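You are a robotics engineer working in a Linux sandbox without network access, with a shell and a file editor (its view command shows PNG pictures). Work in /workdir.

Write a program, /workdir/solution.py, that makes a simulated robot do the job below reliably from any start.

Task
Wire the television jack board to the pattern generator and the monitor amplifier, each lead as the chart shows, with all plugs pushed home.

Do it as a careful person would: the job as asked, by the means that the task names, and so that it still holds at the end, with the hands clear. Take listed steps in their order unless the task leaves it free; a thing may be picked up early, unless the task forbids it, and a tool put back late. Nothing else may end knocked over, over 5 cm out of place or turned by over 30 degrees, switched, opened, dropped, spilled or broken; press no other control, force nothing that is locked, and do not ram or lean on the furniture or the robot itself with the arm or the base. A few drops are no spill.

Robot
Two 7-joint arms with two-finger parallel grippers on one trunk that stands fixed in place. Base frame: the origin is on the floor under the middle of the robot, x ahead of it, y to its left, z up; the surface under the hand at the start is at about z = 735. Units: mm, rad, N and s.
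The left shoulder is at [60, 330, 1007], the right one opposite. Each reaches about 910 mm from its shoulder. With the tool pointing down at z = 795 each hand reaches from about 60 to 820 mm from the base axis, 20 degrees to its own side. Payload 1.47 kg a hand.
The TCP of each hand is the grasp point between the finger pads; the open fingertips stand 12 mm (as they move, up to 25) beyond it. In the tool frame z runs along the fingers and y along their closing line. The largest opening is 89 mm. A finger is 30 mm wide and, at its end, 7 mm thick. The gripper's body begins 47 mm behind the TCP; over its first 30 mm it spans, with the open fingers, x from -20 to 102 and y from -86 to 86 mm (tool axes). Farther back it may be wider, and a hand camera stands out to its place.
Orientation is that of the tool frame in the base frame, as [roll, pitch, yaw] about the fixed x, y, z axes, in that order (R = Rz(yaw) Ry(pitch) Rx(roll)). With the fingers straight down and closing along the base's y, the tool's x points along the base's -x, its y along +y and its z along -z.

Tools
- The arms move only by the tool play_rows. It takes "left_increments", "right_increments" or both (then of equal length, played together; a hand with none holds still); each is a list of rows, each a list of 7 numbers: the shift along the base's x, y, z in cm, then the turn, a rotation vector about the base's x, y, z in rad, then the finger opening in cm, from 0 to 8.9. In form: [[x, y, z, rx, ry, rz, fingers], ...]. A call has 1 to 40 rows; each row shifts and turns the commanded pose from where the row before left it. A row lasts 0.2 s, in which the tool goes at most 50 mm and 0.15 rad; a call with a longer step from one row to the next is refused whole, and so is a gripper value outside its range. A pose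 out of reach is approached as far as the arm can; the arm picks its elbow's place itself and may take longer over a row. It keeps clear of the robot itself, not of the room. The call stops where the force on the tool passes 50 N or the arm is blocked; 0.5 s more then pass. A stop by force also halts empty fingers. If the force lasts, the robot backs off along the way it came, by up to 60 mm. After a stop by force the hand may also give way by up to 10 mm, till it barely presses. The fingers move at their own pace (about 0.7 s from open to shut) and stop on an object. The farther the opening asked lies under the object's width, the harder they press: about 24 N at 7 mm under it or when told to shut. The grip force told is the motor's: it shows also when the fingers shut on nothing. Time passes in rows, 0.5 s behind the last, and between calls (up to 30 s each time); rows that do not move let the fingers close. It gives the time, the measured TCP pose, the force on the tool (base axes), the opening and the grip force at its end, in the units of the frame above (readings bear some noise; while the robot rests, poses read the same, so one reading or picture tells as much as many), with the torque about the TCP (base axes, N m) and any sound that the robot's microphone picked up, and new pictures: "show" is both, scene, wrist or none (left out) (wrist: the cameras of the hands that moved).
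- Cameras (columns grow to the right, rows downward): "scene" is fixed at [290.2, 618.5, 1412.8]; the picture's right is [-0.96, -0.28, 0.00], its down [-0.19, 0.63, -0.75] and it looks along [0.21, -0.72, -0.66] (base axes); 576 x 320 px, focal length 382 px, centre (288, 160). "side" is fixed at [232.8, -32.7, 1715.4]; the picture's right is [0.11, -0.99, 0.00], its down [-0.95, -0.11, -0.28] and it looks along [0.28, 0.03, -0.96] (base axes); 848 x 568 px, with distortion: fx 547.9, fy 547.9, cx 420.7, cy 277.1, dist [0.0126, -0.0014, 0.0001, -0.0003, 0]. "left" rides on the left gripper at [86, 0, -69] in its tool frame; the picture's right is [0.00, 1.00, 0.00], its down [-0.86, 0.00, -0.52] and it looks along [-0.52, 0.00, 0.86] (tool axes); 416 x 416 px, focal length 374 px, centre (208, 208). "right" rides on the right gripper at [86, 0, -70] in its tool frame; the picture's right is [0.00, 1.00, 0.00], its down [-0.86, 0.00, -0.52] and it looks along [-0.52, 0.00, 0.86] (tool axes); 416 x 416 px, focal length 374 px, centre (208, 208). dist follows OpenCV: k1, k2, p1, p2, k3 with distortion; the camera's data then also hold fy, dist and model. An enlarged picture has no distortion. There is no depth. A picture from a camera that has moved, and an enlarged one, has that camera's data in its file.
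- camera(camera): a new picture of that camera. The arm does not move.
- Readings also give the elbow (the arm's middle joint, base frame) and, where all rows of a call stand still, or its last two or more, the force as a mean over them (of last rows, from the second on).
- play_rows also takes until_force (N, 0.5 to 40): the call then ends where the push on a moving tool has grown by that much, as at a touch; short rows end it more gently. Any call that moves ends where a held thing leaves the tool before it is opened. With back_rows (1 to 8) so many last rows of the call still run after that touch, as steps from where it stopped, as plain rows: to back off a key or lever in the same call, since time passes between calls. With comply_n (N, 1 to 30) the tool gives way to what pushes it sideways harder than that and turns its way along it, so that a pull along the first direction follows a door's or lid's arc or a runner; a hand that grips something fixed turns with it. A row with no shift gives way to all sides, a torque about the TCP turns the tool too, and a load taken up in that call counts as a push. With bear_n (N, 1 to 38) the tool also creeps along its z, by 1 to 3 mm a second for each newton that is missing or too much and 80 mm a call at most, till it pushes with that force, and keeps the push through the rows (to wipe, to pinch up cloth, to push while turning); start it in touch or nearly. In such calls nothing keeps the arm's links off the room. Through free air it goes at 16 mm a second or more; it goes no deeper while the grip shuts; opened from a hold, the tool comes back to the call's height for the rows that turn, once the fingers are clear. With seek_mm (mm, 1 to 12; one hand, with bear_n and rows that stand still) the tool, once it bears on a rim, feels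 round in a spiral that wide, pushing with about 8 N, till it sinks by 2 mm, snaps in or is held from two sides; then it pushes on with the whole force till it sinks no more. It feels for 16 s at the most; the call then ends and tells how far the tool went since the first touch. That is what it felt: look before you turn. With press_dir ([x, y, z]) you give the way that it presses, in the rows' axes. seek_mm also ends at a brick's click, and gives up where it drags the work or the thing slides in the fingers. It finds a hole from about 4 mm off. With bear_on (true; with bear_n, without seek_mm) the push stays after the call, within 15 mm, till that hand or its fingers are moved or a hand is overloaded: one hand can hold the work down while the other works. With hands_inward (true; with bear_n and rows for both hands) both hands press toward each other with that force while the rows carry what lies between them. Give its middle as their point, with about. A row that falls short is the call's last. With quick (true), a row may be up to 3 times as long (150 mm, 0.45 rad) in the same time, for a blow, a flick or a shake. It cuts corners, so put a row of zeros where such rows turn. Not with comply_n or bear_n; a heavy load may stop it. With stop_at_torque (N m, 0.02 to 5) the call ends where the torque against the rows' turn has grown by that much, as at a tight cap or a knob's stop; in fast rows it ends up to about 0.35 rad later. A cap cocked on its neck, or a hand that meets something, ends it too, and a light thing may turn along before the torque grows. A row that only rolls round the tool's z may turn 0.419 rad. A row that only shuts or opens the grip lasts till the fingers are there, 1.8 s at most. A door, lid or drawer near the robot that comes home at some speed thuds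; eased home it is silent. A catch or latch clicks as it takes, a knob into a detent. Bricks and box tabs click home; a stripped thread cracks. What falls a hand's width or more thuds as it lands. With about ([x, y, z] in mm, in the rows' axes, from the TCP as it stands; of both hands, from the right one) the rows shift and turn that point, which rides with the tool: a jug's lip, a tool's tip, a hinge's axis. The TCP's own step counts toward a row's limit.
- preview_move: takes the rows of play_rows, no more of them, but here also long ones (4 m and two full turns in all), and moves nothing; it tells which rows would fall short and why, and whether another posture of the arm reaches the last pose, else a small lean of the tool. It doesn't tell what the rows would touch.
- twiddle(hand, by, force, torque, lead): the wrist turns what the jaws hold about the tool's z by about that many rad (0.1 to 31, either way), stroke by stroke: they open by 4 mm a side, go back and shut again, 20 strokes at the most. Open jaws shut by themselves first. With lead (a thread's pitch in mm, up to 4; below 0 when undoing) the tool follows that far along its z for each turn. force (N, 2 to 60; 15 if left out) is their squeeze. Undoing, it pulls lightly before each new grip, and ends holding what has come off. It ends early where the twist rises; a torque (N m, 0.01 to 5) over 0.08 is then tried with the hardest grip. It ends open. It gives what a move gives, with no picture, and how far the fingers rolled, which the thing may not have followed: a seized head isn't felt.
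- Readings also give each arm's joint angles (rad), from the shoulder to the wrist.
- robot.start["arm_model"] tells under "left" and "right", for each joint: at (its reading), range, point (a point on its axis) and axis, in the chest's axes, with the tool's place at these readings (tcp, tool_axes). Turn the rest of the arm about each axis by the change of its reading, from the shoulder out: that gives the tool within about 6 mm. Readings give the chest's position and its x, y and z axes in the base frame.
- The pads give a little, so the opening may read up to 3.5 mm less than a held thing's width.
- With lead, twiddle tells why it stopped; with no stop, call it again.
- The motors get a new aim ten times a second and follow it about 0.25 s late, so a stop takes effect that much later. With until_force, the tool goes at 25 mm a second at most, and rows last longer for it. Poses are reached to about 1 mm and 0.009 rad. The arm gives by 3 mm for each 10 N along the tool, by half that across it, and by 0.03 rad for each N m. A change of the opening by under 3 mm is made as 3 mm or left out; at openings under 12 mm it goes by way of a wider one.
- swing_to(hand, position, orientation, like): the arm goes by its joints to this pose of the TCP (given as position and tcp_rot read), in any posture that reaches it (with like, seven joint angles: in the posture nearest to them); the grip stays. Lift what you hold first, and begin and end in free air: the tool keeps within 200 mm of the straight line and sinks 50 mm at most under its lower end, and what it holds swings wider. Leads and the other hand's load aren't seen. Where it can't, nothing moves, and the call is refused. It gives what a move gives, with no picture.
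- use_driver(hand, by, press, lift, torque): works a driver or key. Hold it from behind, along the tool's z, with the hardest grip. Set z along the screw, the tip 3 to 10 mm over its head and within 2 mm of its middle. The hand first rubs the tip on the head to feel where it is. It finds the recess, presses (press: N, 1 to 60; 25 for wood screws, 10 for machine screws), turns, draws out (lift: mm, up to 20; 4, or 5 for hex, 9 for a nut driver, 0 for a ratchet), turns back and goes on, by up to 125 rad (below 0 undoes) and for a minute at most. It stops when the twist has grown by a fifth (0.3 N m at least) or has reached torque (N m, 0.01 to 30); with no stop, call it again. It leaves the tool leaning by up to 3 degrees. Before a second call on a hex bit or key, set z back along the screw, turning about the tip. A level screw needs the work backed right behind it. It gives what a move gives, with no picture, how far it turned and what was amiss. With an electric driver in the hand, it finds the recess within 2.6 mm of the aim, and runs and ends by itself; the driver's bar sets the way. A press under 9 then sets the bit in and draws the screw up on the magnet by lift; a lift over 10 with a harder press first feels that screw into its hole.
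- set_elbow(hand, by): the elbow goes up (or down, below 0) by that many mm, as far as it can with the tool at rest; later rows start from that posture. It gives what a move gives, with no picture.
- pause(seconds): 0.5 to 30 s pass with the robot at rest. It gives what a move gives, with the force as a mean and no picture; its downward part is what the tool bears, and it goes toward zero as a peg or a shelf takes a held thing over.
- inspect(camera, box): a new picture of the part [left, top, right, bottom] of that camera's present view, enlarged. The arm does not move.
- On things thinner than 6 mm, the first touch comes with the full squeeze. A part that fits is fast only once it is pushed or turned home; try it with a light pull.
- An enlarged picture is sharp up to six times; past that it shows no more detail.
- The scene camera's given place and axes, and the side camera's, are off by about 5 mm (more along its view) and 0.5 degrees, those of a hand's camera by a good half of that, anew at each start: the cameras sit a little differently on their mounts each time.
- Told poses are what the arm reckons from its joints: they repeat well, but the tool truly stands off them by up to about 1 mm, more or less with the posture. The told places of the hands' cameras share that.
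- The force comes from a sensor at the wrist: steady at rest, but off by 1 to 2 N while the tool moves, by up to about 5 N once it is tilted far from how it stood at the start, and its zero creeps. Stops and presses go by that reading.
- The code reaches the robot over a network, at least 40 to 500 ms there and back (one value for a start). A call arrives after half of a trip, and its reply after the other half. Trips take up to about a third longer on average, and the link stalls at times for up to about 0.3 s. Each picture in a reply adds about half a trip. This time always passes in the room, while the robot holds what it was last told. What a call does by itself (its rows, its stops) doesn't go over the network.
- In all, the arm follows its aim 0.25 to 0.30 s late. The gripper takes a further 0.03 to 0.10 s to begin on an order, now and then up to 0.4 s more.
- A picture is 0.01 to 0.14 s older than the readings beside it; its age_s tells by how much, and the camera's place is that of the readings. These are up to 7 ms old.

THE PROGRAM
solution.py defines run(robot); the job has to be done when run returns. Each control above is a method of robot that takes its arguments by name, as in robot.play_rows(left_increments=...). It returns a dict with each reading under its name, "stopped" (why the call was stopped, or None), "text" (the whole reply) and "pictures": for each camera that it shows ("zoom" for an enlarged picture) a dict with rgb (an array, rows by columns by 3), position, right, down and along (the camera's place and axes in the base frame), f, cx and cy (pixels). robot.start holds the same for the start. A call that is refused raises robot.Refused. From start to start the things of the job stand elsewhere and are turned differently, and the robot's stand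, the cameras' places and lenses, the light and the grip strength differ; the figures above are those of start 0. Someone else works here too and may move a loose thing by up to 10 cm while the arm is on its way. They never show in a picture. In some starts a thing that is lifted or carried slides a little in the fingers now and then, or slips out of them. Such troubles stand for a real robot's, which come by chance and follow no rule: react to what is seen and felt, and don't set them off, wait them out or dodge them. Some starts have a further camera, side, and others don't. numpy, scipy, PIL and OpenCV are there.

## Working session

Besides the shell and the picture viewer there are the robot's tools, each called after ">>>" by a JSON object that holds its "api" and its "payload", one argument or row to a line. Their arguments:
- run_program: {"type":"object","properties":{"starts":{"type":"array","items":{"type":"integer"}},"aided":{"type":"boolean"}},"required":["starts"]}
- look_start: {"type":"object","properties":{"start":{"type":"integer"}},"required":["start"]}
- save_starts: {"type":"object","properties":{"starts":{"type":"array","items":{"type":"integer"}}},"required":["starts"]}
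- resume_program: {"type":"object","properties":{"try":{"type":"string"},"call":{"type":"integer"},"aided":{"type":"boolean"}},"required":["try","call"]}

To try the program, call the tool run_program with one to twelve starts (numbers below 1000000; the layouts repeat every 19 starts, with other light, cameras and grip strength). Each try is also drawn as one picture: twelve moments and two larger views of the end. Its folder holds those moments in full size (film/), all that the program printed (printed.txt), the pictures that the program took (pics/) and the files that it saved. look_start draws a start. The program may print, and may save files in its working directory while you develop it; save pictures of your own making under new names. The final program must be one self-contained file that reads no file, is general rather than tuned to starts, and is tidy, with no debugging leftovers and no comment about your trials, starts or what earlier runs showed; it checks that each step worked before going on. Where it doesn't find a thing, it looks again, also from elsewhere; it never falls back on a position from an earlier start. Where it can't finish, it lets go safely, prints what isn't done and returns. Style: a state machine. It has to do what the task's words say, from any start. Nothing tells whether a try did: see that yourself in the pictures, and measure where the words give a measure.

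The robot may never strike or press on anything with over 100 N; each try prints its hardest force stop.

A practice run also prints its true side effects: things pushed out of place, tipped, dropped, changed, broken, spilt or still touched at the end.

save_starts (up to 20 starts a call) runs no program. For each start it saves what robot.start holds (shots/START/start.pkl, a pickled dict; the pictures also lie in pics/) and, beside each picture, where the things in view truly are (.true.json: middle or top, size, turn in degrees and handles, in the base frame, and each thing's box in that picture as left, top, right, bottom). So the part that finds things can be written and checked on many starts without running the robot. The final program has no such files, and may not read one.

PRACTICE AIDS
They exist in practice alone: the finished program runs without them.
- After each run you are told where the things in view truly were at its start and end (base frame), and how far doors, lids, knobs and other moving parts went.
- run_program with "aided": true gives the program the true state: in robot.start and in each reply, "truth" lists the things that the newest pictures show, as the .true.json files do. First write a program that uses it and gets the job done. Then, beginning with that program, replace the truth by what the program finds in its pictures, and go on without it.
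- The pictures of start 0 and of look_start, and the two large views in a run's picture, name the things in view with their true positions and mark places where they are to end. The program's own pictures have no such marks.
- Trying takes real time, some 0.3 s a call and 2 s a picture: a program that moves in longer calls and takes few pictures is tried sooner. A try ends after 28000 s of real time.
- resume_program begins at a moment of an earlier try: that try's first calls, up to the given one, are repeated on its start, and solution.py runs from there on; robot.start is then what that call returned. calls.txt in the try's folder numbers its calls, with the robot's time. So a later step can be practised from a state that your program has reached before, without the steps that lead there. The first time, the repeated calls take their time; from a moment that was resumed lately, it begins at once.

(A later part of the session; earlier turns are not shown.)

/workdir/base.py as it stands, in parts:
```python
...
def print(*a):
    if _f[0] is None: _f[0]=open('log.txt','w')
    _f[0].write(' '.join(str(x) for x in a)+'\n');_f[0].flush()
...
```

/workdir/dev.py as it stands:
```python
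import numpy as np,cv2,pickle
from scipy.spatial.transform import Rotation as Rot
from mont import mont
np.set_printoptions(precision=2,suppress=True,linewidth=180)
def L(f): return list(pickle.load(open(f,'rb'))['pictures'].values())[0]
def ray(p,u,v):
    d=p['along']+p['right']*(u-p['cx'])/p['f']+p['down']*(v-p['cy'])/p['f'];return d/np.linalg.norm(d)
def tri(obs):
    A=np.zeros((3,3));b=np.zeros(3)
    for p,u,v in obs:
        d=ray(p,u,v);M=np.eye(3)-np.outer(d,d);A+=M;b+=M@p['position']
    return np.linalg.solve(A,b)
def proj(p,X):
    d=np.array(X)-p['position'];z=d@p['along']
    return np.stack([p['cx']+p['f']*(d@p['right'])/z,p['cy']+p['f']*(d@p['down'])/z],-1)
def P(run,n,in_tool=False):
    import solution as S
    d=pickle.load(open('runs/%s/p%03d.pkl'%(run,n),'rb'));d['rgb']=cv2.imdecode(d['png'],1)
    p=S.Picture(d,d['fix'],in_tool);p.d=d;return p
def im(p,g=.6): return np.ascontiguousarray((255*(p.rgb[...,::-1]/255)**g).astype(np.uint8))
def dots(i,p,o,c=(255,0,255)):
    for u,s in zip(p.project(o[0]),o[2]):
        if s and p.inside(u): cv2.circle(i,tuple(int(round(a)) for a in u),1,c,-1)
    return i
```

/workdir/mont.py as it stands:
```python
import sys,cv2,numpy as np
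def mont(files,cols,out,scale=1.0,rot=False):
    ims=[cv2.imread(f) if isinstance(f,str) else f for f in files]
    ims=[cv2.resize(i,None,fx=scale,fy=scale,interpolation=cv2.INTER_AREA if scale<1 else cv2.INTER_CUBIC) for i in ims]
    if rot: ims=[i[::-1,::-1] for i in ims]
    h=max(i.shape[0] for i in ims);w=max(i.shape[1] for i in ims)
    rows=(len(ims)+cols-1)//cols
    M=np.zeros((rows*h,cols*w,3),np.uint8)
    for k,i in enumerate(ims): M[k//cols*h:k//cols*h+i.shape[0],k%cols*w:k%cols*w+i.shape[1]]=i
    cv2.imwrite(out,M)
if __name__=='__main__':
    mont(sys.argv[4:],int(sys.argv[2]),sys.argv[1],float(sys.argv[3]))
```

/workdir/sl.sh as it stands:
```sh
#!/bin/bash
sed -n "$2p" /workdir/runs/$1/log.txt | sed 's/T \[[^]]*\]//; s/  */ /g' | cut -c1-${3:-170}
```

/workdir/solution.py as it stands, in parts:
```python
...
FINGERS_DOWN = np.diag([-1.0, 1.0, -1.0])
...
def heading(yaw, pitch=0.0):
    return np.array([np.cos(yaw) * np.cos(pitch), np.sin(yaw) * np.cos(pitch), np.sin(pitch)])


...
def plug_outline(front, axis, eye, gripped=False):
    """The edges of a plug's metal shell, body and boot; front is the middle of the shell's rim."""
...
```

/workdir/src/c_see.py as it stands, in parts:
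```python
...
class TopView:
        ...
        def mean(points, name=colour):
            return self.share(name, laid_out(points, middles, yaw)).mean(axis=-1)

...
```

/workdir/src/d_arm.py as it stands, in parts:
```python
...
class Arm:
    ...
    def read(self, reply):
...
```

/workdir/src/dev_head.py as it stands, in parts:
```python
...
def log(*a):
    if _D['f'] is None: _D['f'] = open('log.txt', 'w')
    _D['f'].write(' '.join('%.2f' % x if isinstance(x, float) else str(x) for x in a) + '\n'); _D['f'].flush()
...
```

>>> {"api": "run_program", "payload": {
  "starts": [12,13,16,1,3,14],
  "aided": true
}}

```text
start 12: the program ran to its end; ended at 1770 s after 1086 calls; force stops 0; side effects: none; picture: runs/014_start12/film.png
truly, at the start (base frame, mm): yellow patch lead middle [448.0, 92.0, 748.0]; yellow patch plug middle [573.0, 114.0, 752.0], turned -90.0 degrees; yellow patch plug middle [573.0, 70.0, 752.0], turned -90.0 degrees; white patch lead middle [448.0, -232.0, 748.0]; white patch plug middle [572.0, -210.0, 752.0], turned -90.0 degrees; white patch plug middle [572.0, -254.0, 752.0], turned -90.0 degrees; red patch lead middle [448.0, 200.0, 748.0]; red patch plug middle [573.0, 222.0, 752.0], turned -90.0 degrees; red patch plug middle [573.0, 178.0, 752.0], turned -90.0 degrees; green patch lead middle [448.0, -124.0, 748.0]; green patch plug middle [572.0, -102.0, 752.0], turned -90.0 degrees; green patch plug middle [572.0, -146.0, 752.0], turned -90.0 degrees; grey patch lead middle [448.0, -16.0, 748.0]; grey patch plug middle [572.0, 6.0, 752.0], turned -90.0 degrees; grey patch plug middle [572.0, -38.0, 752.0], turned -90.0 degrees; blue patch lead middle [448.0, -340.0, 748.0]
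truly, at the end (base frame, mm): yellow patch lead middle [506.0, 81.0, 765.0]; yellow patch plug middle [623.0, 155.0, 788.0], turned -90.0 degrees; yellow patch plug middle [624.0, 8.0, 788.0], turned -90.0 degrees; white patch lead middle [535.0, -1.0, 781.0]; white patch plug middle [623.0, 123.0, 788.0], turned -90.0 degrees; white patch plug middle [624.0, -20.0, 788.0], turned -90.0 degrees; red patch lead middle [549.0, 1.0, 779.0]; red patch plug middle [624.0, -48.0, 788.0], turned -90.0 degrees; red patch plug middle [623.0, 91.0, 788.0], turned -90.0 degrees; green patch lead middle [512.0, -195.0, 765.0]; green patch plug middle [624.0, -92.0, 788.0], turned -90.0 degrees; green patch plug middle [623.0, -295.0, 788.0], turned -90.0 degrees; grey patch lead middle [511.0, -176.0, 767.0]; grey patch plug middle [623.0, -231.0, 788.0], turned -90.0 degrees; grey patch plug middle [624.0, -120.0, 788.0], turned -90.0 degrees; blue patch lead middle [520.0, -175.0, 772.0]
All six leads are plugged in.

start 13: the program ran to its end; ended at 1197 s after 870 calls; force stops 0; side effects: none; picture: runs/014_start13/film.png
truly, at the start (base frame, mm): yellow patch lead middle [448.0, 92.0, 748.0]; yellow patch plug middle [573.0, 114.0, 752.0], turned -90.0 degrees; yellow patch plug middle [573.0, 70.0, 752.0], turned -90.0 degrees; white patch lead middle [448.0, -232.0, 748.0]; white patch plug middle [572.0, -210.0, 752.0], turned -90.0 degrees; white patch plug middle [572.0, -254.0, 752.0], turned -90.0 degrees; red patch lead middle [448.0, 200.0, 748.0]; red patch plug middle [573.0, 222.0, 752.0], turned -90.0 degrees; red patch plug middle [573.0, 178.0, 752.0], turned -90.0 degrees; green patch lead middle [448.0, -124.0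, 748.0]; green patch plug middle [572.0, -102.0, 752.0], turned -90.0 degrees; green patch plug middle [572.0, -146.0, 752.0], turned -90.0 degrees; grey patch lead middle [448.0, -16.0, 748.0]; grey patch plug middle [572.0, 6.0, 752.0], turned -90.0 degrees; grey patch plug middle [572.0, -38.0, 752.0], turned -90.0 degrees; blue patch lead middle [448.0, -340.0, 748.0]
truly, at the end (base frame, mm): yellow patch lead middle [505.0, 80.0, 766.0]; yellow patch plug middle [623.0, 155.0, 788.0], turned -90.0 degrees; yellow patch plug middle [623.0, 8.0, 788.0], turned -90.0 degrees; white patch lead middle [497.0, 26.0, 762.0]; white patch plug middle [623.0, -20.0, 788.0], turned -90.0 degrees; white patch plug middle [573.0, 117.0, 752.0], turned -54.0 degrees; red patch lead middle [518.0, 35.0, 768.0]; red patch plug middle [623.0, -48.0, 788.0], turned -90.0 degrees; red patch plug middle [623.0, 91.0, 788.0], turned -90.0 degrees; green patch lead middle [511.0, -194.0, 766.0]; green patch plug middle [623.0, -92.0, 788.0], turned -90.0 degrees; green patch plug middle [623.0, -295.0, 788.0], turned -90.0 degrees; grey patch lead middle [511.0, -175.0, 765.0]; grey patch plug middle [623.0, -231.0, 788.0], turned -90.0 degrees; grey patch plug middle [623.0, -120.0, 788.0], turned -90.0 degrees; blue patch lead middle [502.0, -227.0, 765.0]
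Not plugged in: GENERATOR L, AV OUT R

start 16: the program ran to its end; ended at 1753 s after 1285 calls; force stops 0; side effects: none; picture: runs/014_start16/film.png
truly, at the start (base frame, mm): yellow patch lead middle [498.0, 142.0, 748.0]; yellow patch plug middle [623.0, 164.0, 752.0], turned -90.0 degrees; yellow patch plug middle [623.0, 120.0, 752.0], turned -90.0 degrees; white patch lead middle [498.0, -182.0, 748.0]; white patch plug middle [622.0, -160.0, 752.0], turned -90.0 degrees; white patch plug middle [622.0, -204.0, 752.0], turned -90.0 degrees; red patch lead middle [498.0, 250.0, 748.0]; red patch plug middle [623.0, 272.0, 752.0], turned -90.0 degrees; red patch plug middle [623.0, 228.0, 752.0], turned -90.0 degrees; green patch lead middle [498.0, -74.0, 748.0]; green patch plug middle [622.0, -52.0, 752.0], turned -90.0 degrees; green patch plug middle [622.0, -96.0, 752.0], turned -90.0 degrees; grey patch lead middle [498.0, 34.0, 748.0]; grey patch plug middle [623.0, 56.0, 752.0], turned -90.0 degrees; grey patch plug middle [622.0, 12.0, 752.0], turned -90.0 degrees; blue patch lead middle [498.0, -290.0, 748.0]
truly, at the end (base frame, mm): yellow patch lead middle [555.0, 130.0, 766.0]; yellow patch plug middle [673.0, 205.0, 788.0], turned -90.0 degrees; yellow patch plug middle [673.0, 58.0, 788.0], turned -90.0 degrees; white patch lead middle [568.0, 98.0, 771.0]; white patch plug middle [673.0, 30.0, 788.0], turned -90.0 degrees; white patch plug middle [673.0, 173.0, 788.0], turned -90.0 degrees; red patch lead middle [562.0, 76.0, 772.0]; red patch plug middle [673.0, 2.0, 788.0], turned -90.0 degrees; red patch plug middle [673.0, 141.0, 788.0], turned -90.0 degrees; green patch lead middle [556.0, -131.0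, 765.0]; green patch plug middle [673.0, -42.0, 788.0], turned -90.0 degrees; green patch plug middle [578.0, -259.0, 754.0], turned -33.0 degrees; grey patch lead middle [562.0, -130.0, 769.0]; grey patch plug middle [673.0, -181.0, 788.0], turned -90.0 degrees; grey patch plug middle [673.0, -70.0, 788.0], turned -90.0 degrees; blue patch lead middle [561.0, -153.0, 766.0]
Not plugged in: MONITOR VIDEO

start 1: the program ran to its end; ended at 1174 s after 858 calls; force stops 0; side effects: none; picture: runs/014_start1/film.png
truly, at the start (base frame, mm): yellow patch lead middle [398.0, 192.0, 748.0]; yellow patch plug middle [523.0, 214.0, 752.0], turned -90.0 degrees; yellow patch plug middle [523.0, 170.0, 752.0], turned -90.0 degrees; white patch lead middle [398.0, -132.0, 748.0]; white patch plug middle [522.0, -110.0, 752.0], turned -90.0 degrees; white patch plug middle [522.0, -154.0, 752.0], turned -90.0 degrees; red patch lead middle [398.0, 300.0, 748.0]; red patch plug middle [523.0, 322.0, 752.0], turned -90.0 degrees; red patch plug middle [523.0, 278.0, 752.0], turned -90.0 degrees; green patch lead middle [398.0, -24.0, 748.0]; green patch plug middle [522.0, -2.0, 752.0], turned -90.0 degrees; green patch plug middle [522.0, -46.0, 752.0], turned -90.0 degrees; grey patch lead middle [398.0, 84.0, 748.0]; grey patch plug middle [523.0, 106.0, 752.0], turned -90.0 degrees; grey patch plug middle [523.0, 62.0, 752.0], turned -90.0 degrees; blue patch lead middle [398.0, -240.0, 748.0]
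truly, at the end (base frame, mm): yellow patch lead middle [455.0, 182.0, 766.0]; yellow patch plug middle [573.0, 255.0, 788.0], turned -90.0 degrees; yellow patch plug middle [573.0, 108.0, 788.0], turned -90.0 degrees; white patch lead middle [465.0, 148.0, 768.0]; white patch plug middle [573.0, 80.0, 788.0], turned -90.0 degrees; white patch plug middle [573.0, 223.0, 788.0], turned -90.0 degrees; red patch lead middle [463.0, 122.0, 771.0]; red patch plug middle [573.0, 52.0, 788.0], turned -90.0 degrees; red patch plug middle [573.0, 191.0, 788.0], turned -90.0 degrees; green patch lead middle [461.0, -93.0, 767.0]; green patch plug middle [573.0, 8.0, 788.0], turned -90.0 degrees; green patch plug middle [573.0, -195.0, 788.0], turned -90.0 degrees; grey patch lead middle [460.0, -73.0, 769.0]; grey patch plug middle [573.0, -131.0, 788.0], turned -90.0 degrees; grey patch plug middle [573.0, -20.0, 788.0], turned -90.0 degrees; blue patch lead middle [461.0, -107.0, 768.0]
All six leads are plugged in.

start 3: the program ran to its end; ended at 1280 s after 815 calls; force stops 0; side effects: none; picture: runs/014_start3/film.png
truly, at the start (base frame, mm): yellow patch lead middle [348.0, 142.0, 748.0]; yellow patch plug middle [472.0, 164.0, 752.0], turned -90.0 degrees; yellow patch plug middle [472.0, 120.0, 752.0], turned -90.0 degrees; white patch lead middle [348.0, -182.0, 748.0]; white patch plug middle [472.0, -160.0, 752.0], turned -90.0 degrees; white patch plug middle [472.0, -204.0, 752.0], turned -90.0 degrees; red patch lead middle [348.0, 250.0, 748.0]; red patch plug middle [472.0, 272.0, 752.0], turned -90.0 degrees; red patch plug middle [472.0, 228.0, 752.0], turned -90.0 degrees; green patch lead middle [348.0, -74.0,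 748.0]; green patch plug middle [472.0, -52.0, 752.0], turned -90.0 degrees; green patch plug middle [472.0, -96.0, 752.0], turned -90.0 degrees; grey patch lead middle [348.0, 34.0, 748.0]; grey patch plug middle [472.0, 56.0, 752.0], turned -90.0 degrees; grey patch plug middle [472.0, 12.0, 752.0], turned -90.0 degrees; blue patch lead middle [348.0, -290.0, 748.0]
truly, at the end (base frame, mm): yellow patch lead middle [405.0, 132.0, 766.0]; yellow patch plug middle [523.0, 205.0, 788.0], turned -90.0 degrees; yellow patch plug middle [523.0, 58.0, 788.0], turned -90.0 degrees; white patch lead middle [411.0, 95.0, 774.0]; white patch plug middle [523.0, 30.0, 788.0], turned -90.0 degrees; white patch plug middle [523.0, 173.0, 788.0], turned -90.0 degrees; red patch lead middle [380.0, 192.0, 758.0]; red patch plug middle [473.0, 272.0, 752.0], turned -90.0 degrees; red patch plug middle [523.0, 141.0, 788.0], turned -90.0 degrees; green patch lead middle [412.0, -149.0, 763.0]; green patch plug middle [523.0, -42.0, 788.0], turned -90.0 degrees; green patch plug middle [523.0, -245.0, 788.0], turned -90.0 degrees; grey patch lead middle [384.0, -59.0, 758.0]; grey patch plug middle [469.0, 37.0, 752.0], turned -71.0 degrees; grey patch plug middle [523.0, -70.0, 788.0], turned -90.0 degrees; blue patch lead middle [383.0, -230.0, 756.0]
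Not plugged in: AV IN R, AV OUT R, MONITOR L

start 14: the program ran to its end; ended at 2069 s after 1128 calls; force stops 0; side effects: none; picture: runs/014_start14/film.png
truly, at the start (base frame, mm): yellow patch lead middle [448.0, 42.0, 748.0]; yellow patch plug middle [573.0, 64.0, 752.0], turned -90.0 degrees; yellow patch plug middle [572.0, 20.0, 752.0], turned -90.0 degrees; white patch lead middle [448.0, -282.0, 748.0]; white patch plug middle [572.0, -260.0, 752.0], turned -90.0 degrees; white patch plug middle [572.0, -304.0, 752.0], turned -90.0 degrees; red patch lead middle [448.0, 150.0, 748.0]; red patch plug middle [573.0, 172.0, 752.0], turned -90.0 degrees; red patch plug middle [573.0, 128.0, 752.0], turned -90.0 degrees; green patch lead middle [448.0, -174.0, 748.0]; green patch plug middle [572.0, -152.0, 752.0], turned -90.0 degrees; green patch plug middle [572.0, -196.0, 752.0], turned -90.0 degrees; grey patch lead middle [448.0, -66.0, 748.0]; grey patch plug middle [572.0, -44.0, 752.0], turned -90.0 degrees; grey patch plug middle [572.0, -88.0, 752.0], turned -90.0 degrees; blue patch lead middle [448.0, -390.0, 748.0]
truly, at the end (base frame, mm): yellow patch lead middle [505.0, 22.0, 766.0]; yellow patch plug middle [623.0, 105.0, 788.0], turned -90.0 degrees; yellow patch plug middle [623.0, -42.0, 788.0], turned -90.0 degrees; white patch lead middle [456.0, -106.0, 752.0]; white patch plug middle [617.0, -69.0, 781.0], turned -97.0 degrees; white patch plug middle [289.0, -83.0, 739.0], turned 82.0 degrees; red patch lead middle [457.0, -119.0, 752.0]; red patch plug middle [608.0, -87.0, 752.0], turned -91.0 degrees; red patch plug middle [317.0, -55.0, 752.0], turned 46.0 degrees; green patch lead middle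 [511.0, -242.0, 767.0]; green patch plug middle [623.0, -142.0, 788.0], turned -90.0 degrees; green patch plug middle [623.0, -345.0, 788.0], turned -90.0 degrees; grey patch lead middle [510.0, -224.0, 769.0]; grey patch plug middle [623.0, -281.0, 788.0], turned -90.0 degrees; grey patch plug middle [623.0, -170.0, 788.0], turned -90.0 degrees; blue patch lead middle [511.0, -258.0, 768.0]
Not plugged in: GENERATOR L
```

```bash
cd /workdir; python3 rep.py 014 22 | sed 's/  */ /g; s/SETBACK the //' | cut -c1-110
```

```text
014_start1 grip 27.8 Fmax 19 picks 18 lay 2 draw 5 snap 12 pop 0 press 0 judge 7.2..7.5 q0.74 q lying 0.63 hel
 404 DROP yellow ('AV IN', 'VIDEO') [553.1 108.84 815.31] 30.53
 407 SETBACK dropped
 420 DRAW left [533.51 127.01 752.7 ] -0.31 76
 636 DROP white ('GENERATOR', 'L') [552.2 223.74 821.41] 31.54
 639 SETBACK dropped
 814 DROP blue ('AV OUT', 'R') [531.64 -48.42 838.66] 51.84
 817 SETBACK dropped
 830 DRAW left [526.33 191.79 752.7 ] 0.63 52
 996 DRAW left [513.83 -82.45 752.7 ] 0.63 46
 1047 DROP blue ('AV OUT', 'R') [552.2 -47.56 834.91] 31.28
 1050 SETBACK dropped
 1063 DRAW right [523.02 -73.11 752.7 ] 0.52 80
 1152 DRAW left [483.22 48.51 752.7 ] 0.28 66
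014_start12 grip 27.9 Fmax 20 picks 24 lay 5 draw 13 snap 13 pop 1 press 0 judge 7.2..7.5 q0.40 q lying 0.45 h
 401 DROP yellow ('AV IN', 'VIDEO') [566.14 61.74 838.96] 67.07
 402 l t=391.3 [566.6 61.2 838.8] [-0.3 0. {'heard': 'thud'}
 404 SETBACK dropped
 609 DROP white ('GENERATOR', 'L') [542.74 18.34 838.46] 90.72
 612 SETBACK dropped
 847 DROP blue ('AV OUT', 'R') [ 573.58 -147.86 838.81] 59.68
 848 r t=819.5 [ 573.6 -148.1 838.8] [ 0.1 {'heard': 'thud'}
 850 SETBACK dropped
 863 DRAW right [ 467.94 -260.48 753.51] 0.51 8
 885 SETBACK there is no place to take the cord
 894 DRAW right [ 426.14 -323.63 753.51] 0.55 1
 916 DRAW right [ 442.1 -313.19 753.51] 4.32 8
 938 SETBACK there is no place to take the cord
 947 SETBACK there is no place to take the cord
 956 SETBACK there is no place to take the cord
 965 DRAW right [554.34 -42.37 753.51] 0.10 2
 988 DRAW right [517.63 -44.01 753.51] 0.25 54
 1000 r t=1001.4 [507.3 -44.1 781.7] [14.7 -0.{'heard': 'pop'}
 1012 DRAW right [511.83 -36.82 753.51] 0.21 48
 1034 DRAW right [513.89 -35.2 753.51] -0.10 66
 1143 DROP white ('GENERATOR', 'L') [575.04 123.24 839.06] 58.55
014_start13 grip 27.9 Fmax 19 picks 26 lay 5 draw 0 snap 10 pop 0 press 0 judge 7.2..7.5 q0.70 q lying 0.57 he
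 381 DROP yellow ('AV IN', 'VIDEO') [565.08 41.2 837.92] 68.15
 382 l t=327.6 [565. 41.1 838.9] [ 0.2 0.3{'heard': 'thud'}
 384 SETBACK dropped
 590 DROP white ('GENERATOR', 'L') [536.28 -12. 839.32] 97.09
 593 SETBACK dropped
 772 DROP blue ('MONITOR', 'R') [ 563.97 -284.72 838.9 ] 70.52
 775 SETBACK dropped
 885 plug slipped out
 994 plug slid in the fingers
 1104 DROP blue ('AV OUT', 'R') [ 595.97 -148.72 838.8 ] 38.03
 1107 SETBACK dropped
 1141 fingers did not close on the plug
 1173 fingers did not close on the plug
 1205 fingers did not close on the plug
 1237 fingers did not close on the plug
 1269 fingers did not close on the plug
 1301 fingers did not close on the plug
 1334 fingers did not close on the plug
 1367 fingers did not close on the plug
014_start14 grip 27.9 Fmax 19 picks 26 lay 5 draw 18 snap 11 pop 3 press 0 judge 7.3..7.5 q0.76 q lying 0.37 h
 391 DROP yellow ('AV IN', 'VIDEO') [575.45 -41.04 839.28] 57.69
 394 SETBACK dropped
 407 DRAW right [558.33 -23.88 753.28] -0.31 80
 585 DROP white ('GENERATOR', 'L') [600.85 73.86 831.38] 31.94
 588 SETBACK dropped
 799 DRAW left [576.57 36.61 753.28] 0.55 56
 821 DRAW right [ 534.35 -104.18 753.28] 0.21 66
 866 plug slid in the fingers
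 973 plug slid in the fingers
 1080 DROP white ('GENERATOR', 'L') [567.36 12.21 838.56] 66.42
 1083 SETBACK dropped
 1096 DRAW left [562.89 -10.77 753.28] 0.84 49
 1105 fingers did not close on the cord
 1118 DRAW left [563.22 -14.75 753.28] 0.84 51
 1153 plug is not where it was seen
 1187 plug slid in the fingers
 1229 DROP white ('GENERATOR', 'L') [582.96 73.21 838.66] 50.64
 1232 SETBACK dropped
 1345 DRAW left [519.41 -3.07 753.28] 0.88 48
 1355 l t=1522.6 [512. -5.4 781.8] [50.6 0.{'heard': 'pop'}
 1367 DRAW left [520.76 -6.46 753.28] 0.88 49
014_start16 grip 27.9 Fmax 28 picks 28 lay 4 draw 17 snap 14 pop 3 press 1 judge -2.0..9.0 q0.16 q lying 0.35 
 340 PRESSED ('GENERATOR', 'VIDEO') (False, np.True_)
 390 DRAW left [624.31 202.33 753.24] 0.00 44
 541 plug slid in the fingers
 587 DROP white ('AV IN', 'L') [651.65 29.48 836.18] 31.54
 588 l t=487.4 [651.6 29.5 835.9] [0.1 0.2 0{'heard': 'thud'}
 590 SETBACK dropped
 603 DRAW right [561.71 -4.52 753.24] 0.24 48
 625 DRAW left [565.56 15.92 753.24] 0.21 76
 634 fingers did not close on the cord
 647 DRAW left [565.42 16.13 753.24] 0.24 71
 656 fingers did not close on the cord
 669 DRAW left [563.75 17.48 753.24] 0.31 71
 691 DRAW left [503.56 13.99 753.24] 0.45 36
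 700 fingers did not close on the cord
 713 DRAW left [505.34 13.71 753.24] 0.60 32
 723 fingers did not close on the cord
 736 DRAW left [560.29 204.13 753.24] 0.00 43
 894 DRAW left [509.31 15.04 753.24] 0.48 34
 903 fingers did not close on the cord
 916 DRAW left [508.15 13.98 753.24] 0.55 32
 962 DROP white ('AV IN', 'L') [632.65 29.78 838.18] 50.54
014_start3 grip 27.9 Fmax 19 picks 15 lay 2 draw 13 snap 9 pop 0 press 0 judge 7.4..7.5 q0.84 q lying 0.39 hel
 492 DROP white ('AV IN', 'L') [488. 29.33 837.81] 44.39
 493 r t=463.7 [488.1 29.2 837.8] [0.1 0.4 0{'heard': 'thud'}
 495 SETBACK dropped
 508 DRAW right [428.78 -12.67 752.53] 0.37 56
 530 DRAW left [409.08 2.79 752.53] 0.52 71
 539 fingers did not close on the cord
 552 DRAW right [405.8 -0.82 752.53] 0.55 52
 561 fingers did not close on the cord
 574 DRAW left [410.71 3.28 752.53] 0.63 52
 583 fingers did not close on the cord
 596 DRAW left [411.71 7.28 752.53] 0.63 49
 606 fingers did not close on the cord
 619 DRAW left [410.71 9.28 752.53] 0.63 45
 630 fingers did not close on the cord
 643 DRAW left [409.62 10.28 752.53] 0.73 51
 652 fingers did not close on the cord
 665 DRAW left [412.49 12.05 752.53] 0.76 49
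 674 fingers did not close on the cord
 687 DRAW left [410.09 15.46 752.53] 0.73 50
 696 fingers did not close on the cord
 709 SETBACK there is no place to take the cord
```

```bash
cd /workdir && ./sl.sh 014_start16 275,352 125 | grep -v "^l t=2[0-9.]* .* 2[0-9].[0-9]0 $"; echo; ./sl.sh 014_start16 526,541 125; echo;  ./sl.sh 014_start13 872,885 125; ./sl.sh 014_start13 985,994 125
```

```text
l t=221.1 [622. 163.1 771.6] [1.1 0.1 0. ] F [-0.2 0.1 0.8] w 20.50 0.10 stopped in row 12 (left hand): the force on the tool
touch -0.10
l t=222.0 [622. 163.2 772.8] [1.1 0.1 0. ] F [ 0.1 -0.2 0.4] w 20.50 0.00 
== carry
 pic 71
held [-23.58 -0. 25.53] -> [-24.82 0.98 24.77] 0.42 0.51
 pic 72
held [-24.82 0.98 24.77] -> [-24.64 0.85 24.88] -0.01 0.42
 pic 73
held [-24.64 0.85 24.88] -> [-24.84 -0.28 24.73] 0.52 0.45
 pic 74
ahead [ 0. -0.56 -1.48] 0.86
== insert
l t=234.5 [659.9 204.4 812.7] [0. 0.1 0.1] F [-0.1 -0.3 0.3] w 13.20 28.50 stopped in row 7 (left hand): the force on the too
 depth -0.1 [-0.2 -0.3 0.3]
 depth -0.2 [-4.3 0.6 3.5]
 depth 0.5 [-4.7 -0.1 3.4]
 depth 3.2 [-0.5 -0.3 1.1]
 depth 4.2 [-4.5 0.7 1.9]
 depth 4.1 [-9.5 1.2 4.4]
 depth 4.2 [-13.4 1.1 4.7]
 depth 4.2 [-14.6 0.7 3.8]
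 depth 4.3 [-18.3 1.4 5.5]
 depth 4.3 [-18.7 0.9 4.7]
 depth 4.4 [-22.9 1.1 5.2]
 depth 4.4 [-24. 0.6 3.8]
 depth 4.6 [-24.8 1.5 3. ]
 depth 4.6 [-28.1 0.8 4.5]
INSERTED ('GENERATOR', 'VIDEO') False True (0, 0) [ 4.49 -0.2 2.16] [-1.7 0. -0.1]
l t=247.6 [665.2 204.1 814.5] [0. 0.3 0. ] F [0. 0. 0.4] w 15.50 0.10 
== press_home
l t=249.2 [644. 204.6 805.7] [ 0. -0.3 0. ] F [-0.1 0.1 0.6] w 15.50 0.00 
l t=250.1 [644.1 204.6 805.6] [ 0. -0.3 0. ] F [-0.1 -0.1 0.6] w 15.50 0.10 
l t=250.9 [645. 205.3 806.8] [ 0. -0.3 0. ] F [-0.1 -0.1 0.4] w 15.50 0.10 
l t=251.8 [644.7 203.6 806.4] [ 0. -0.3 0. ] F [0.1 0. 0.6] w 15.50 0.00 
 depth 8.5 [-0.1 0. -0.2]
 depth 10.8 [ 0. 0.1 -0.1]
 depth 13.9 [-0.2 0. -0.3]
PRESSED ('GENERATOR', 'VIDEO') (False, np.True_)
l t=258.3 [655.1 204. 806.4] [ 0. -0.3 0. ] F [ 0. -0.2 0.2] w 14.90 0.20 
== withdraw
l t=259.8 [655.2 203.4 826.9] [ 0. -0.3 -0.1] F [ 0.2 -0.1 0.2] w 14.90 0.00 
l t=260.8 [655.3 203.1 861.2] [-0. -0.3 0. ] F [0.3 0.2 0.1] w 14.90 0.10 
l t=262.2 [659.1 205.2 861.8] [ 0.4 -0.1 -0. ] F [0.1 0.2 0.4] w 88.80 0.00 
 pic 75
flange [-0.57 -0.19 0. ] 0.82
JUDGE ('GENERATOR', 'VIDEO') 7.08 0.26
== survey
l t=264.4 [ 501.5 129.4 1017.1] [ 0.2 -0.2 -0. ] F [-0.2 -0.3 0.5] w 88.80 0.00 
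 pic 76
r t=266.9 [ 502.7 -169.3 1016.6] [ 0. 0.2 -0.1] F [ 0.5 -0.2 0. ] w 88.80 0.00 

l t=432.5 [ 556.4 -128.4 771.6] [-4.6 -0. 0.1] F [-0.1 0.6 1.3] w 20.10 0.10 stopped in row 13 (left hand): the force on the 
touch -0.17
l t=433.3 [ 556.2 -128.4 772.5] [-4.6 -0. 0. ] F [0. 0. 0.5] w 20.10 0.10 
l t=434.6 [ 556.3 -128.4 772.6] [-4.6 -0. 0. ] F [0.1 0. 0.6] w 13.20 28.10 
l t=436.0 [ 556.6 -128.3 837.3] [-4.6 0.2 0.1] F [-0.1 -0.3 -0.8] w 13.20 28.30 
== carry
 pic 101
held [-24.57 0. 24.1 ] -> [-26.08 0.02 23.07] 2.61 0.71
l t=439.0 [609.5 29.5 841.2] [ 0.8 -0.2 0. ] F [-0.1 -0.1 0.3] w 13.20 27.80 
l t=440.4 [649.4 29.8 838.2] [ 0.2 -0.1 0. ] F [ 0. -0.3 0.1] w 13.20 27.90 
 pic 102
held [-26.08 0.02 23.07] -> [-25.96 0.28 23.09] 2.22 0.63
l t=442.4 [649.2 28.9 812.4] [ 0.2 -0.1 0. ] F [-0.1 -0.3 0.2] w 13.20 27.70 
 pic 103
held [-25.96 0.28 23.09] -> [-23.57 0.27 24.52] -0.98 0.33
SETBACK the plug slid in the fingers

l t=737.9 [559.1 59.1 791.7] [24.4 0.1 -0.2] F [ 0.5 0.1 -0.1] w 19.60 0.00 
l t=738.8 [558.8 59.2 789.7] [24.4 0.1 -0.2] F [-0.1 0.1 0. ] w 19.60 0.10 
l t=739.7 [559. 58. 790.8] [24.4 0.1 -0.2] F [ 0.2 0.3 -0.1] w 19.60 0.00 
l t=742.7 [559.2 57.8 772.6] [24.4 0.1 -0.2] F [-0.1 0.3 0.4] w 19.60 0.40 stopped in row 12 (left hand): the force on the to
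touch 0.14
l t=743.6 [559.1 58. 773.7] [24.4 0.1 -0.2] F [ 0. 0.2 -0.3] w 19.60 0.00 
l t=744.9 [559.1 58. 773.7] [24.4 0.1 -0.2] F [ 0.3 0.3 -0.2] w 12.00 27.60 
l t=746.4 [559. 58. 838.4] [24.4 0.2 -0.2] F [-0.2 0.1 -0.3] w 12.00 28.00 
== carry
 pic 157
held [-23.92 0. 21.4 ] -> [-25.05 0.04 20.78] -0.21 0.58
l t=748.2 [560.4 123.3 839.3] [ 0.4 -0.2 -0.2] F [-0.1 0. -0.3] w 11.60 28.00 
l t=749.5 [600.9 123. 839.3] [-0.1 0.3 0.1] F [-0.4 0.1 -0.1] w 11.60 28.10 
SETBACK the plug slipped out
r t=837.0 [ 567. -262.3 790.9] [ 9.5 -0.3 -0. ] F [ 0.7 0.1 -0.9] w 20.40 0.00 
r t=840.2 [ 567.1 -262.3 770.9] [ 9.5 -0.3 -0. ] F [ 0.6 0.3 -0.3] w 20.40 0.00 stopped in row 13 (right hand): the force on 
touch -0.02
r t=841.1 [ 567. -262.2 772.1] [ 9.5 -0.3 -0. ] F [ 0.6 0.2 -0.8] w 20.40 0.10 
r t=842.4 [ 567.9 -262.5 771.9] [ 9.5 -0.1 0.1] F [ 0.5 0.5 -0.7] w 12.80 27.80 
r t=844.1 [ 566.8 -262.3 839. ] [ 9.5 -0.1 0.2] F [ 0.5 0.1 -1. ] w 12.80 28.00 
== carry
 pic 173
held [-22.21 0. 20.27] -> [-23.95 0.07 19.19] 0.76 0.38
SETBACK the plug slid in the fingers
```

```bash
cd /workdir && for r in 013_start16 014_start16; do grep -E "^calib|^lying|^held|^measured" runs/$r/log.txt | sed 's/  */ /g' | head -20; echo; done; grep ^calib runs/01[0234]*/log.txt | sed 's/  */ /g; s/runs.//; s/.log.txt:calib//' | paste - - ; python3 - <<'E'
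from dev import *
import solution as S
V=[]
for r,n,f,pi in [('014_start16',71,[-24.82,.98,24.77],.4),('014_start16',73,[-24.84,-.28,24.73],.5),('014_start16',101,[-26.08,0,23.07],2.6),('014_start16',103,[-23.57,.27,24.52],-1),('014_start13',157,[-25.05,0,20.78],0),('014_start13',173,[-23.95,0,19.19],.7)]:
    p=P(r,n,True);V.append(dots(im(p),p,S.plug_outline(np.array(f),S.FINGERS_DOWN@S.heading(0,pi/57.3),p.origin,True)))
mont(V,3,'v/a.png',1.0,True)
E
```

```text
calib left [-1.45 1.11 -6.18 -2.71 1.06 0.16] 0.97
calib right [-0.22 3.84 2.23 -0.56 5. -1.19] 0.95
measured right AV IN [683.59 30.46 787.95] 0.08 1.00 [-0.6 0.39 0.1 ]
measured right AV OUT [683.75 -69.69 788.1 ] -0.00 0.99 [ 1.55 0.33 -0.65]
measured right MONITOR [ 683.68 -212.67 788.08] 0.04 0.99 [ 0.99 0.5 -0.59]
measured left AV IN [684.06 29.5 788.45] 0.24 1.00 [-0.13 -0.57 0.59]
measured left GENERATOR [684.14 172.25 788.37] 0.19 0.99 [-1.47 -0.88 1.47]
lying [623.19 -51.82 749.76] [-0.72 -1.36 -3.54] 0.12 -1.03 0.62
held [-23.97 -0. 23. ] -> [-25.44 0.01 22.02] 2.04 0.62
held [-25.44 0.01 22.02] -> [-25.35 0.02 21.99] 1.78 0.67
held [-25.35 0.02 21.99] -> [-25.3 -0.01 21.92] 1.96 0.70
lying [622.93 12.65 750.76] [ 0.52 -0.88 -2.54] 0.07 2.47 0.68
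held [-23.8 0. 20.65] -> [-23.83 0.09 20.59] 1.21 0.80
held [-23.83 0.09 20.59] -> [-23.73 0.09 20.58] 1.09 0.82
held [-23.73 0.09 20.58] -> [-23.66 0.03 20.53] 1.02 0.79
lying [622.95 163.93 751.1 ] [-0.96 -0.61 -2.2 ] -0.22 2.07 0.61
held [-23.78 0. 20.99] -> [-23.86 0.05 20.88] 0.98 0.80
held [-23.86 0.05 20.88] -> [-23.79 0.04 20.81] 1.06 0.78
held [-23.79 0.04 20.81] -> [-23.73 0.02 20.75] 1.04 0.78
lying [621.39 56.16 752.28] [-1.52 -1.37 -1.02] -1.77 0.97 0.66

calib left [-1.45 1.07 -6.14 -2.36 1.09 0.2 ] 0.96
calib right [-0.22 3.87 2.23 -0.78 5.02 -1.25] 0.95
measured right AV IN [684. 30.22 788.01] 0.00 0.99 [ 0.02 -0.23 -0.08]
measured right AV OUT [683.73 -69.78 788.01] 0.01 0.99 [ 1.75 0.11 -0.59]
measured right MONITOR [ 683.78 -212.63 788.02] -0.03 1.00 [ 1.63 0.07 -0.17]
measured left AV IN [684.03 29.68 788.39] 0.38 1.00 [ 0.05 -0.77 0.3 ]
measured left GENERATOR [683.93 172.27 788.33] 0.19 0.99 [-1.66 -1.13 1.33]
lying [624.64 -51.56 748.35] [ 0.77 -1.09 -4.89] 0.29 4.13 0.70
held [-23.78 -0. 22.71] -> [-24.24 -0.1 22.32] 2.31 0.55
held [-24.24 -0.1 22.32] -> [-24.18 -0.01 22.25] 2.25 0.67
held [-24.18 -0.01 22.25] -> [-24.11 -0.04 22.21] 2.16 0.70
lying [623.53 13.11 749.57] [ 1.66 -0.42 -3.67] 0.12 3.35 0.65
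held [-23.92 0. 21.62] -> [-24.18 0.03 21.38] 1.69 0.80
held [-24.18 0.03 21.38] -> [-24.08 0.06 21.36] 1.54 0.74
held [-24.08 0.06 21.36] -> [-23.84 0.17 21.41] 0.95 0.66
lying [626.58 163.12 745.28] [ 1.71 -0.4 -7.96] 1.00 5.50 0.48
held [-23.58 -0. 25.53] -> [-24.82 0.98 24.77] 0.42 0.51
held [-24.82 0.98 24.77] -> [-24.64 0.85 24.88] -0.01 0.42
held [-24.64 0.85 24.88] -> [-24.84 -0.28 24.73] 0.52 0.45
lying [622.88 55.47 749.82] [-0.98 -1.05 -3.42] -1.42 -5.69 0.55

010_start0 left [-2.45 0.6 -8.42 -0.8 -2.34 -2.62] 0.95	010_start0 right [ 0.77 0.79 2.85 -3.11 4.49 -0.31] 0.88
010_start1 left [-0.96 3.27 3.24 -0.43 -4.18 -3.97] 0.95	010_start1 right [-0.59 1.53 0.72 -1.72 3.29 -2. ] 0.96
010_start2 left [ 0.06 0.97 -0.3 -0.77 -2.07 0.86] 0.95	010_start2 right [ 0.59 -0.54 -2.33 -2.18 2.08 2.96] 0.92
010_start3 left [ 0.38 -1.14 -0.81 3.06 -0.04 -0.48] 0.97	010_start3 right [ 0.95 2.61 -0.52 -3.06 0.54 0.81] 0.96
012_start2 left [ 0.06 1.01 -0.34 -1.11 -2.05 0.86] 0.95	012_start2 right [ 0.61 -0.51 -2.32 -2.37 2.25 2.95] 0.92
012_start4 left [ 0.6 2.65 -2.69 -2.33 -1.93 2.75] 0.76	012_start4 right [ 1.58 0.31 0.17 -3.02 2.95 -1.8 ] 0.93
012_start5 left [-0.68 -2.84 -2.11 -0. -1.07 -4.38] 0.90	012_start5 right [ 1.81 -1.61 -2.6 -2.95 -1.01 2.45] 0.75
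012_start6 left [-2.72 -0.02 -3.28 -1.65 -3.01 -3.62] 0.97	012_start6 right [-2.69 1.66 -0.01 -1.79 -1.95 1.72] 0.96
012_start7 left [ 1.53 -0.07 -0.55 -0.68 -2.13 -3.5 ] 0.96	012_start7 right [ 1.71 1.3 -2.02 1.33 -0.36 2.79] 0.92
012_start8 left [-2.92 0.58 -0.09 1.67 -1.2 -0.68] 0.96	012_start8 right [ 2.56 -1.15 -1.22 -0.81 -0.74 -2.42] 0.92
013_start10 left [-1.41 -0.43 -1.73 -2.41 -1.1 -0.27] 0.89	013_start10 right [ 1.83 0.77 -0.17 -1.82 -2.12 -2.07] 0.95
013_start11 left [-1.72 0.97 -1.63 -3.94 -0.84 0.78] 0.77	013_start11 right [-1.61 3.89 3. 0.72 -0.05 -0.62] 0.84
013_start12 left [ 1.54 -1.92 3.02 -2.92 -2.47 -1.57] 0.91	013_start12 right [ 0.72 0.95 -2.18 -2.97 1.51 -4.6 ] 0.79
013_start13 left [-1.62 1.99 1.77 -0.7 -2.71 -0.53] 0.92	013_start13 right [-1.3 0.43 -3.51 -1.39 2.03 -0.04] 0.97
013_start14 left [ 1.36 -0.65 4.12 -5.57 -0.12 -0.14] 0.95	013_start14 right [-0.45 1.94 4.99 -1.02 2.25 -1.22] 0.78
013_start15 left [ 2.86 -0.62 -0.78 -0.81 3.45 2.44] 0.97	013_start15 right [ 0.9 0.94 -3.81 -0.28 2.96 8.16] 0.97
013_start16 left [-1.45 1.11 -6.18 -2.71 1.06 0.16] 0.97	013_start16 right [-0.22 3.84 2.23 -0.56 5. -1.19] 0.95
013_start17 left [ 1.97 2.33 -6.95 -1.67 0.05 1.11] 0.76	013_start17 right [-1.17 -0.6 -2.96 0.05 2.66 -5.3 ] 0.97
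013_start18 left [ 1.53 -0.3 -4.47 -2.99 -3.92 -1.08] 0.92	013_start18 right [-1.77 1.93 -4.52 -1.58 1.54 0.59] 0.73
013_start9 left [-1.43 1.68 -0.47 0.21 -2.17 4.19] 0.95	013_start9 right [-0.12 2.16 -2.28 0.96 0.01 1.18] 0.89
014_start1 left [-0.96 3.29 3.22 -0.63 -4.15 -3.98] 0.95	014_start1 right [-0.58 1.55 0.71 -1.87 3.33 -2.01] 0.95
014_start12 left [ 1.54 -1.92 3. -3. -2.47 -1.59] 0.89	014_start12 right [ 0.74 0.96 -2.17 -3. 1.65 -4.63] 0.80
014_start13 left [-1.62 1.99 1.78 -0.73 -2.68 -0.55] 0.93	014_start13 right [-1.29 0.41 -3.51 -1.23 2.07 -0.02] 0.97
014_start14 left [ 1.32 -0.68 4.1 -5.35 -0.46 -0.14] 0.95	014_start14 right [-0.43 1.9 5.01 -0.67 2.48 -1.27] 0.81
014_start16 left [-1.45 1.07 -6.14 -2.36 1.09 0.2 ] 0.96	014_start16 right [-0.22 3.87 2.23 -0.78 5.02 -1.25] 0.95
014_start3 left [ 0.38 -1.15 -0.78 3.21 -0.04 -0.51] 0.98	014_start3 right [ 0.95 2.6 -0.53 -2.97 0.61 0.82] 0.96
```

View /workdir/v/a.png

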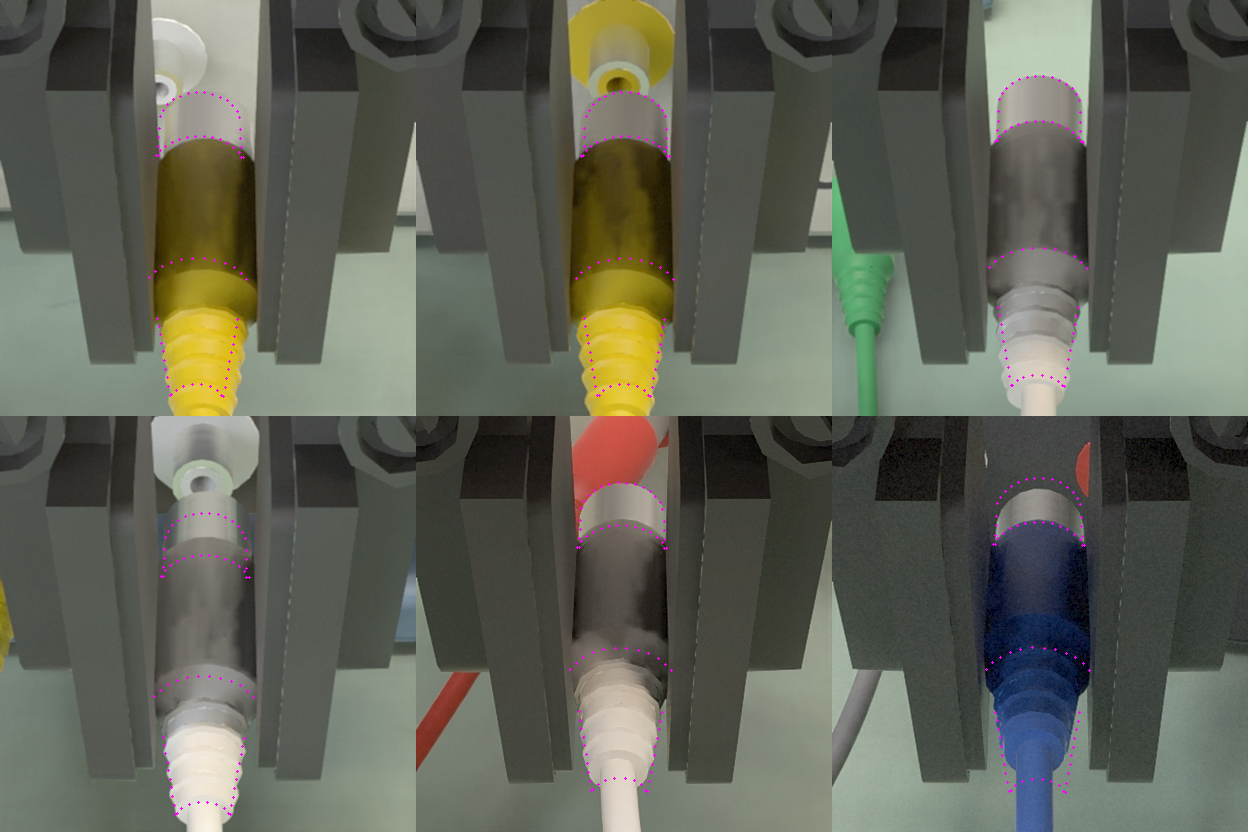

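```bash
cd /workdir && python3 - <<'E'
import glob,re,numpy as np,pickle
num=lambda s:[float(x) for x in re.findall(r'-?\d+\.?\d*',s)]
R=[]
for d in sorted(glob.glob('/workdir/runs/01[0234]*')):
    L=open(d+'/log.txt').read().splitlines()
    z=[num(l)[2] for l in L if l.startswith('lying')][:6]
    t=np.array([num(l)[0] for l in L if l[1:4]==' t=']);dt=np.diff(t);dt=dt[dt<np.percentile(dt,20)+.11].mean()
    age=np.mean([pickle.load(open(d+'/p%03d.pkl'%k,'rb')).get('age_s',0) for k in range(20,40)])
    R.append((dt-.7-age,d[-11:],dt,age,np.mean(z),np.std(z)))
for r in sorted(R): print('%.2f %s dt %.2f age %.2f z %.1f +- %.1f'%r)
E
```

```text
0.05 /013_start9 dt 0.78 age 0.04 z 752.0 +- 0.9
0.07 014_start16 dt 0.90 age 0.12 z 749.2 +- 2.0
0.07 013_start10 dt 0.88 age 0.10 z 750.7 +- 1.4
0.13 /012_start4 dt 0.86 age 0.04 z 751.6 +- 0.6
0.16 013_start16 dt 0.99 age 0.12 z 751.1 +- 1.0
0.17 /012_start8 dt 0.91 age 0.04 z 752.4 +- 0.8
0.18 /010_start0 dt 0.91 age 0.03 z 751.2 +- 0.6
0.19 013_start13 dt 0.93 age 0.04 z 751.9 +- 1.3
0.20 /010_start1 dt 0.93 age 0.04 z 751.6 +- 0.9
0.20 014_start13 dt 0.94 age 0.04 z 751.5 +- 1.2
0.22 /014_start1 dt 0.96 age 0.04 z 752.1 +- 0.8
0.26 /012_start7 dt 0.99 age 0.04 z 751.8 +- 0.4
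0.26 013_start17 dt 1.00 age 0.03 z 751.8 +- 0.8
0.26 /012_start6 dt 1.09 age 0.13 z 751.8 +- 1.1
0.27 013_start11 dt 1.00 age 0.03 z 752.0 +- 0.8
0.28 /012_start5 dt 1.08 age 0.10 z 752.8 +- 0.7
0.31 013_start15 dt 1.10 age 0.09 z 752.3 +- 0.9
0.32 /010_start3 dt 1.06 age 0.04 z 751.9 +- 0.6
0.34 /014_start3 dt 1.08 age 0.04 z 751.4 +- 0.6
0.38 014_start12 dt 1.11 age 0.03 z 751.8 +- 1.1
0.44 /012_start2 dt 1.17 age 0.04 z 751.9 +- 0.8
0.46 013_start18 dt 1.19 age 0.03 z 752.3 +- 0.9
0.46 013_start14 dt 1.20 age 0.04 z 751.6 +- 0.8
0.54 013_start12 dt 1.27 age 0.03 z 751.5 +- 1.0
0.67 014_start14 dt 1.40 age 0.04 z 751.6 +- 0.7
0.69 /010_start2 dt 1.43 age 0.04 z 752.2 +- 0.6
```

```bash
cd /workdir && cat > t_hz.py <<'E'
import glob,re,sys,numpy as np,pickle
np.set_printoptions(precision=2,suppress=True)
num=lambda s:[float(x) for x in re.findall(r'-?\d+\.?\d*',s)]
R=[]
for d in sorted(glob.glob('/workdir/runs/%s*'%sys.argv[1])):
    L=open(d+'/log.txt').read().splitlines()
    for i,l in enumerate(L):
        if l.startswith('lying'): ly=num(l)
        if l.startswith('touch'): t=num(l)[0]; lift=num(L[i+2])[3]-num(L[i-1])[3] if L[i+2][1:4]==' t=' else 0
        if l.startswith('held'): h=num(l)
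        if l.startswith('INSERTED') and 'True True' in l and t<1.5:
            v=num(l);R.append([h[5]-lift,h[3],ly[5],t,h[6],ly[7],v[2],v[3],v[4],v[7]])
R=np.array(R);print(len(R));print('heldz-lift heldx dz touch pitch lpitch | x y z fz');print(R.mean(0));print(R.std(0))
print(np.corrcoef(R.T)[[6,8]]);print(np.polyfit(R[:,0],R[:,8],1))
for lo in range(17,24):
    m=(R[:,0]>=lo)&(R[:,0]<lo+1)
    if m.any():print(lo,m.sum(),R[m].mean(0))
E
python3 t_hz.py '01[0234]'
```

```text
Traceback (most recent call last):
  File "/workdir/t_hz.py", line 11, in <module>
    if l.startswith('INSERTED') and 'True True' in l and t<1.5:
                                                         ^
NameError: name 't' is not defined
```

```bash
cd /workdir && python3 t_hz.py '01[234]'
```

```text
235
heldz-lift heldx dz touch pitch lpitch | x y z fz
[ 19.18 -23.79  -1.55   0.06   0.74   1.75   7.78   0.01  -0.07  -0.47]
[0.58 0.56 1.16 0.28 0.58 1.08 0.85 0.23 0.67 1.5 ]
[[ 0.67 -0.41 -0.6  -0.07  0.52  0.19  1.   -0.01 -0.88 -0.45]
 [-0.68  0.32  0.65  0.19 -0.54 -0.2  -0.88 -0.11  1.    0.53]]
[-0.79 15.06]
17 5 [ 17.84 -24.13   0.36   0.09   0.6    0.86   7.01  -0.23   0.8    0.32]
18 86 [ 18.7  -23.65  -0.81  -0.     0.52   1.41   7.33  -0.02   0.27  -0.11]
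19 120 [ 19.35 -23.81  -1.75   0.09   0.78   1.86   7.86   0.03  -0.14  -0.39]
20 23 [ 20.33 -24.03  -3.56   0.1    1.31   2.74   9.06   0.05  -1.06  -2.27]
21 1 [ 21.02 -25.3   -3.54   0.08   1.96  -1.03   9.7    0.25  -1.86  -4.5 ]
```

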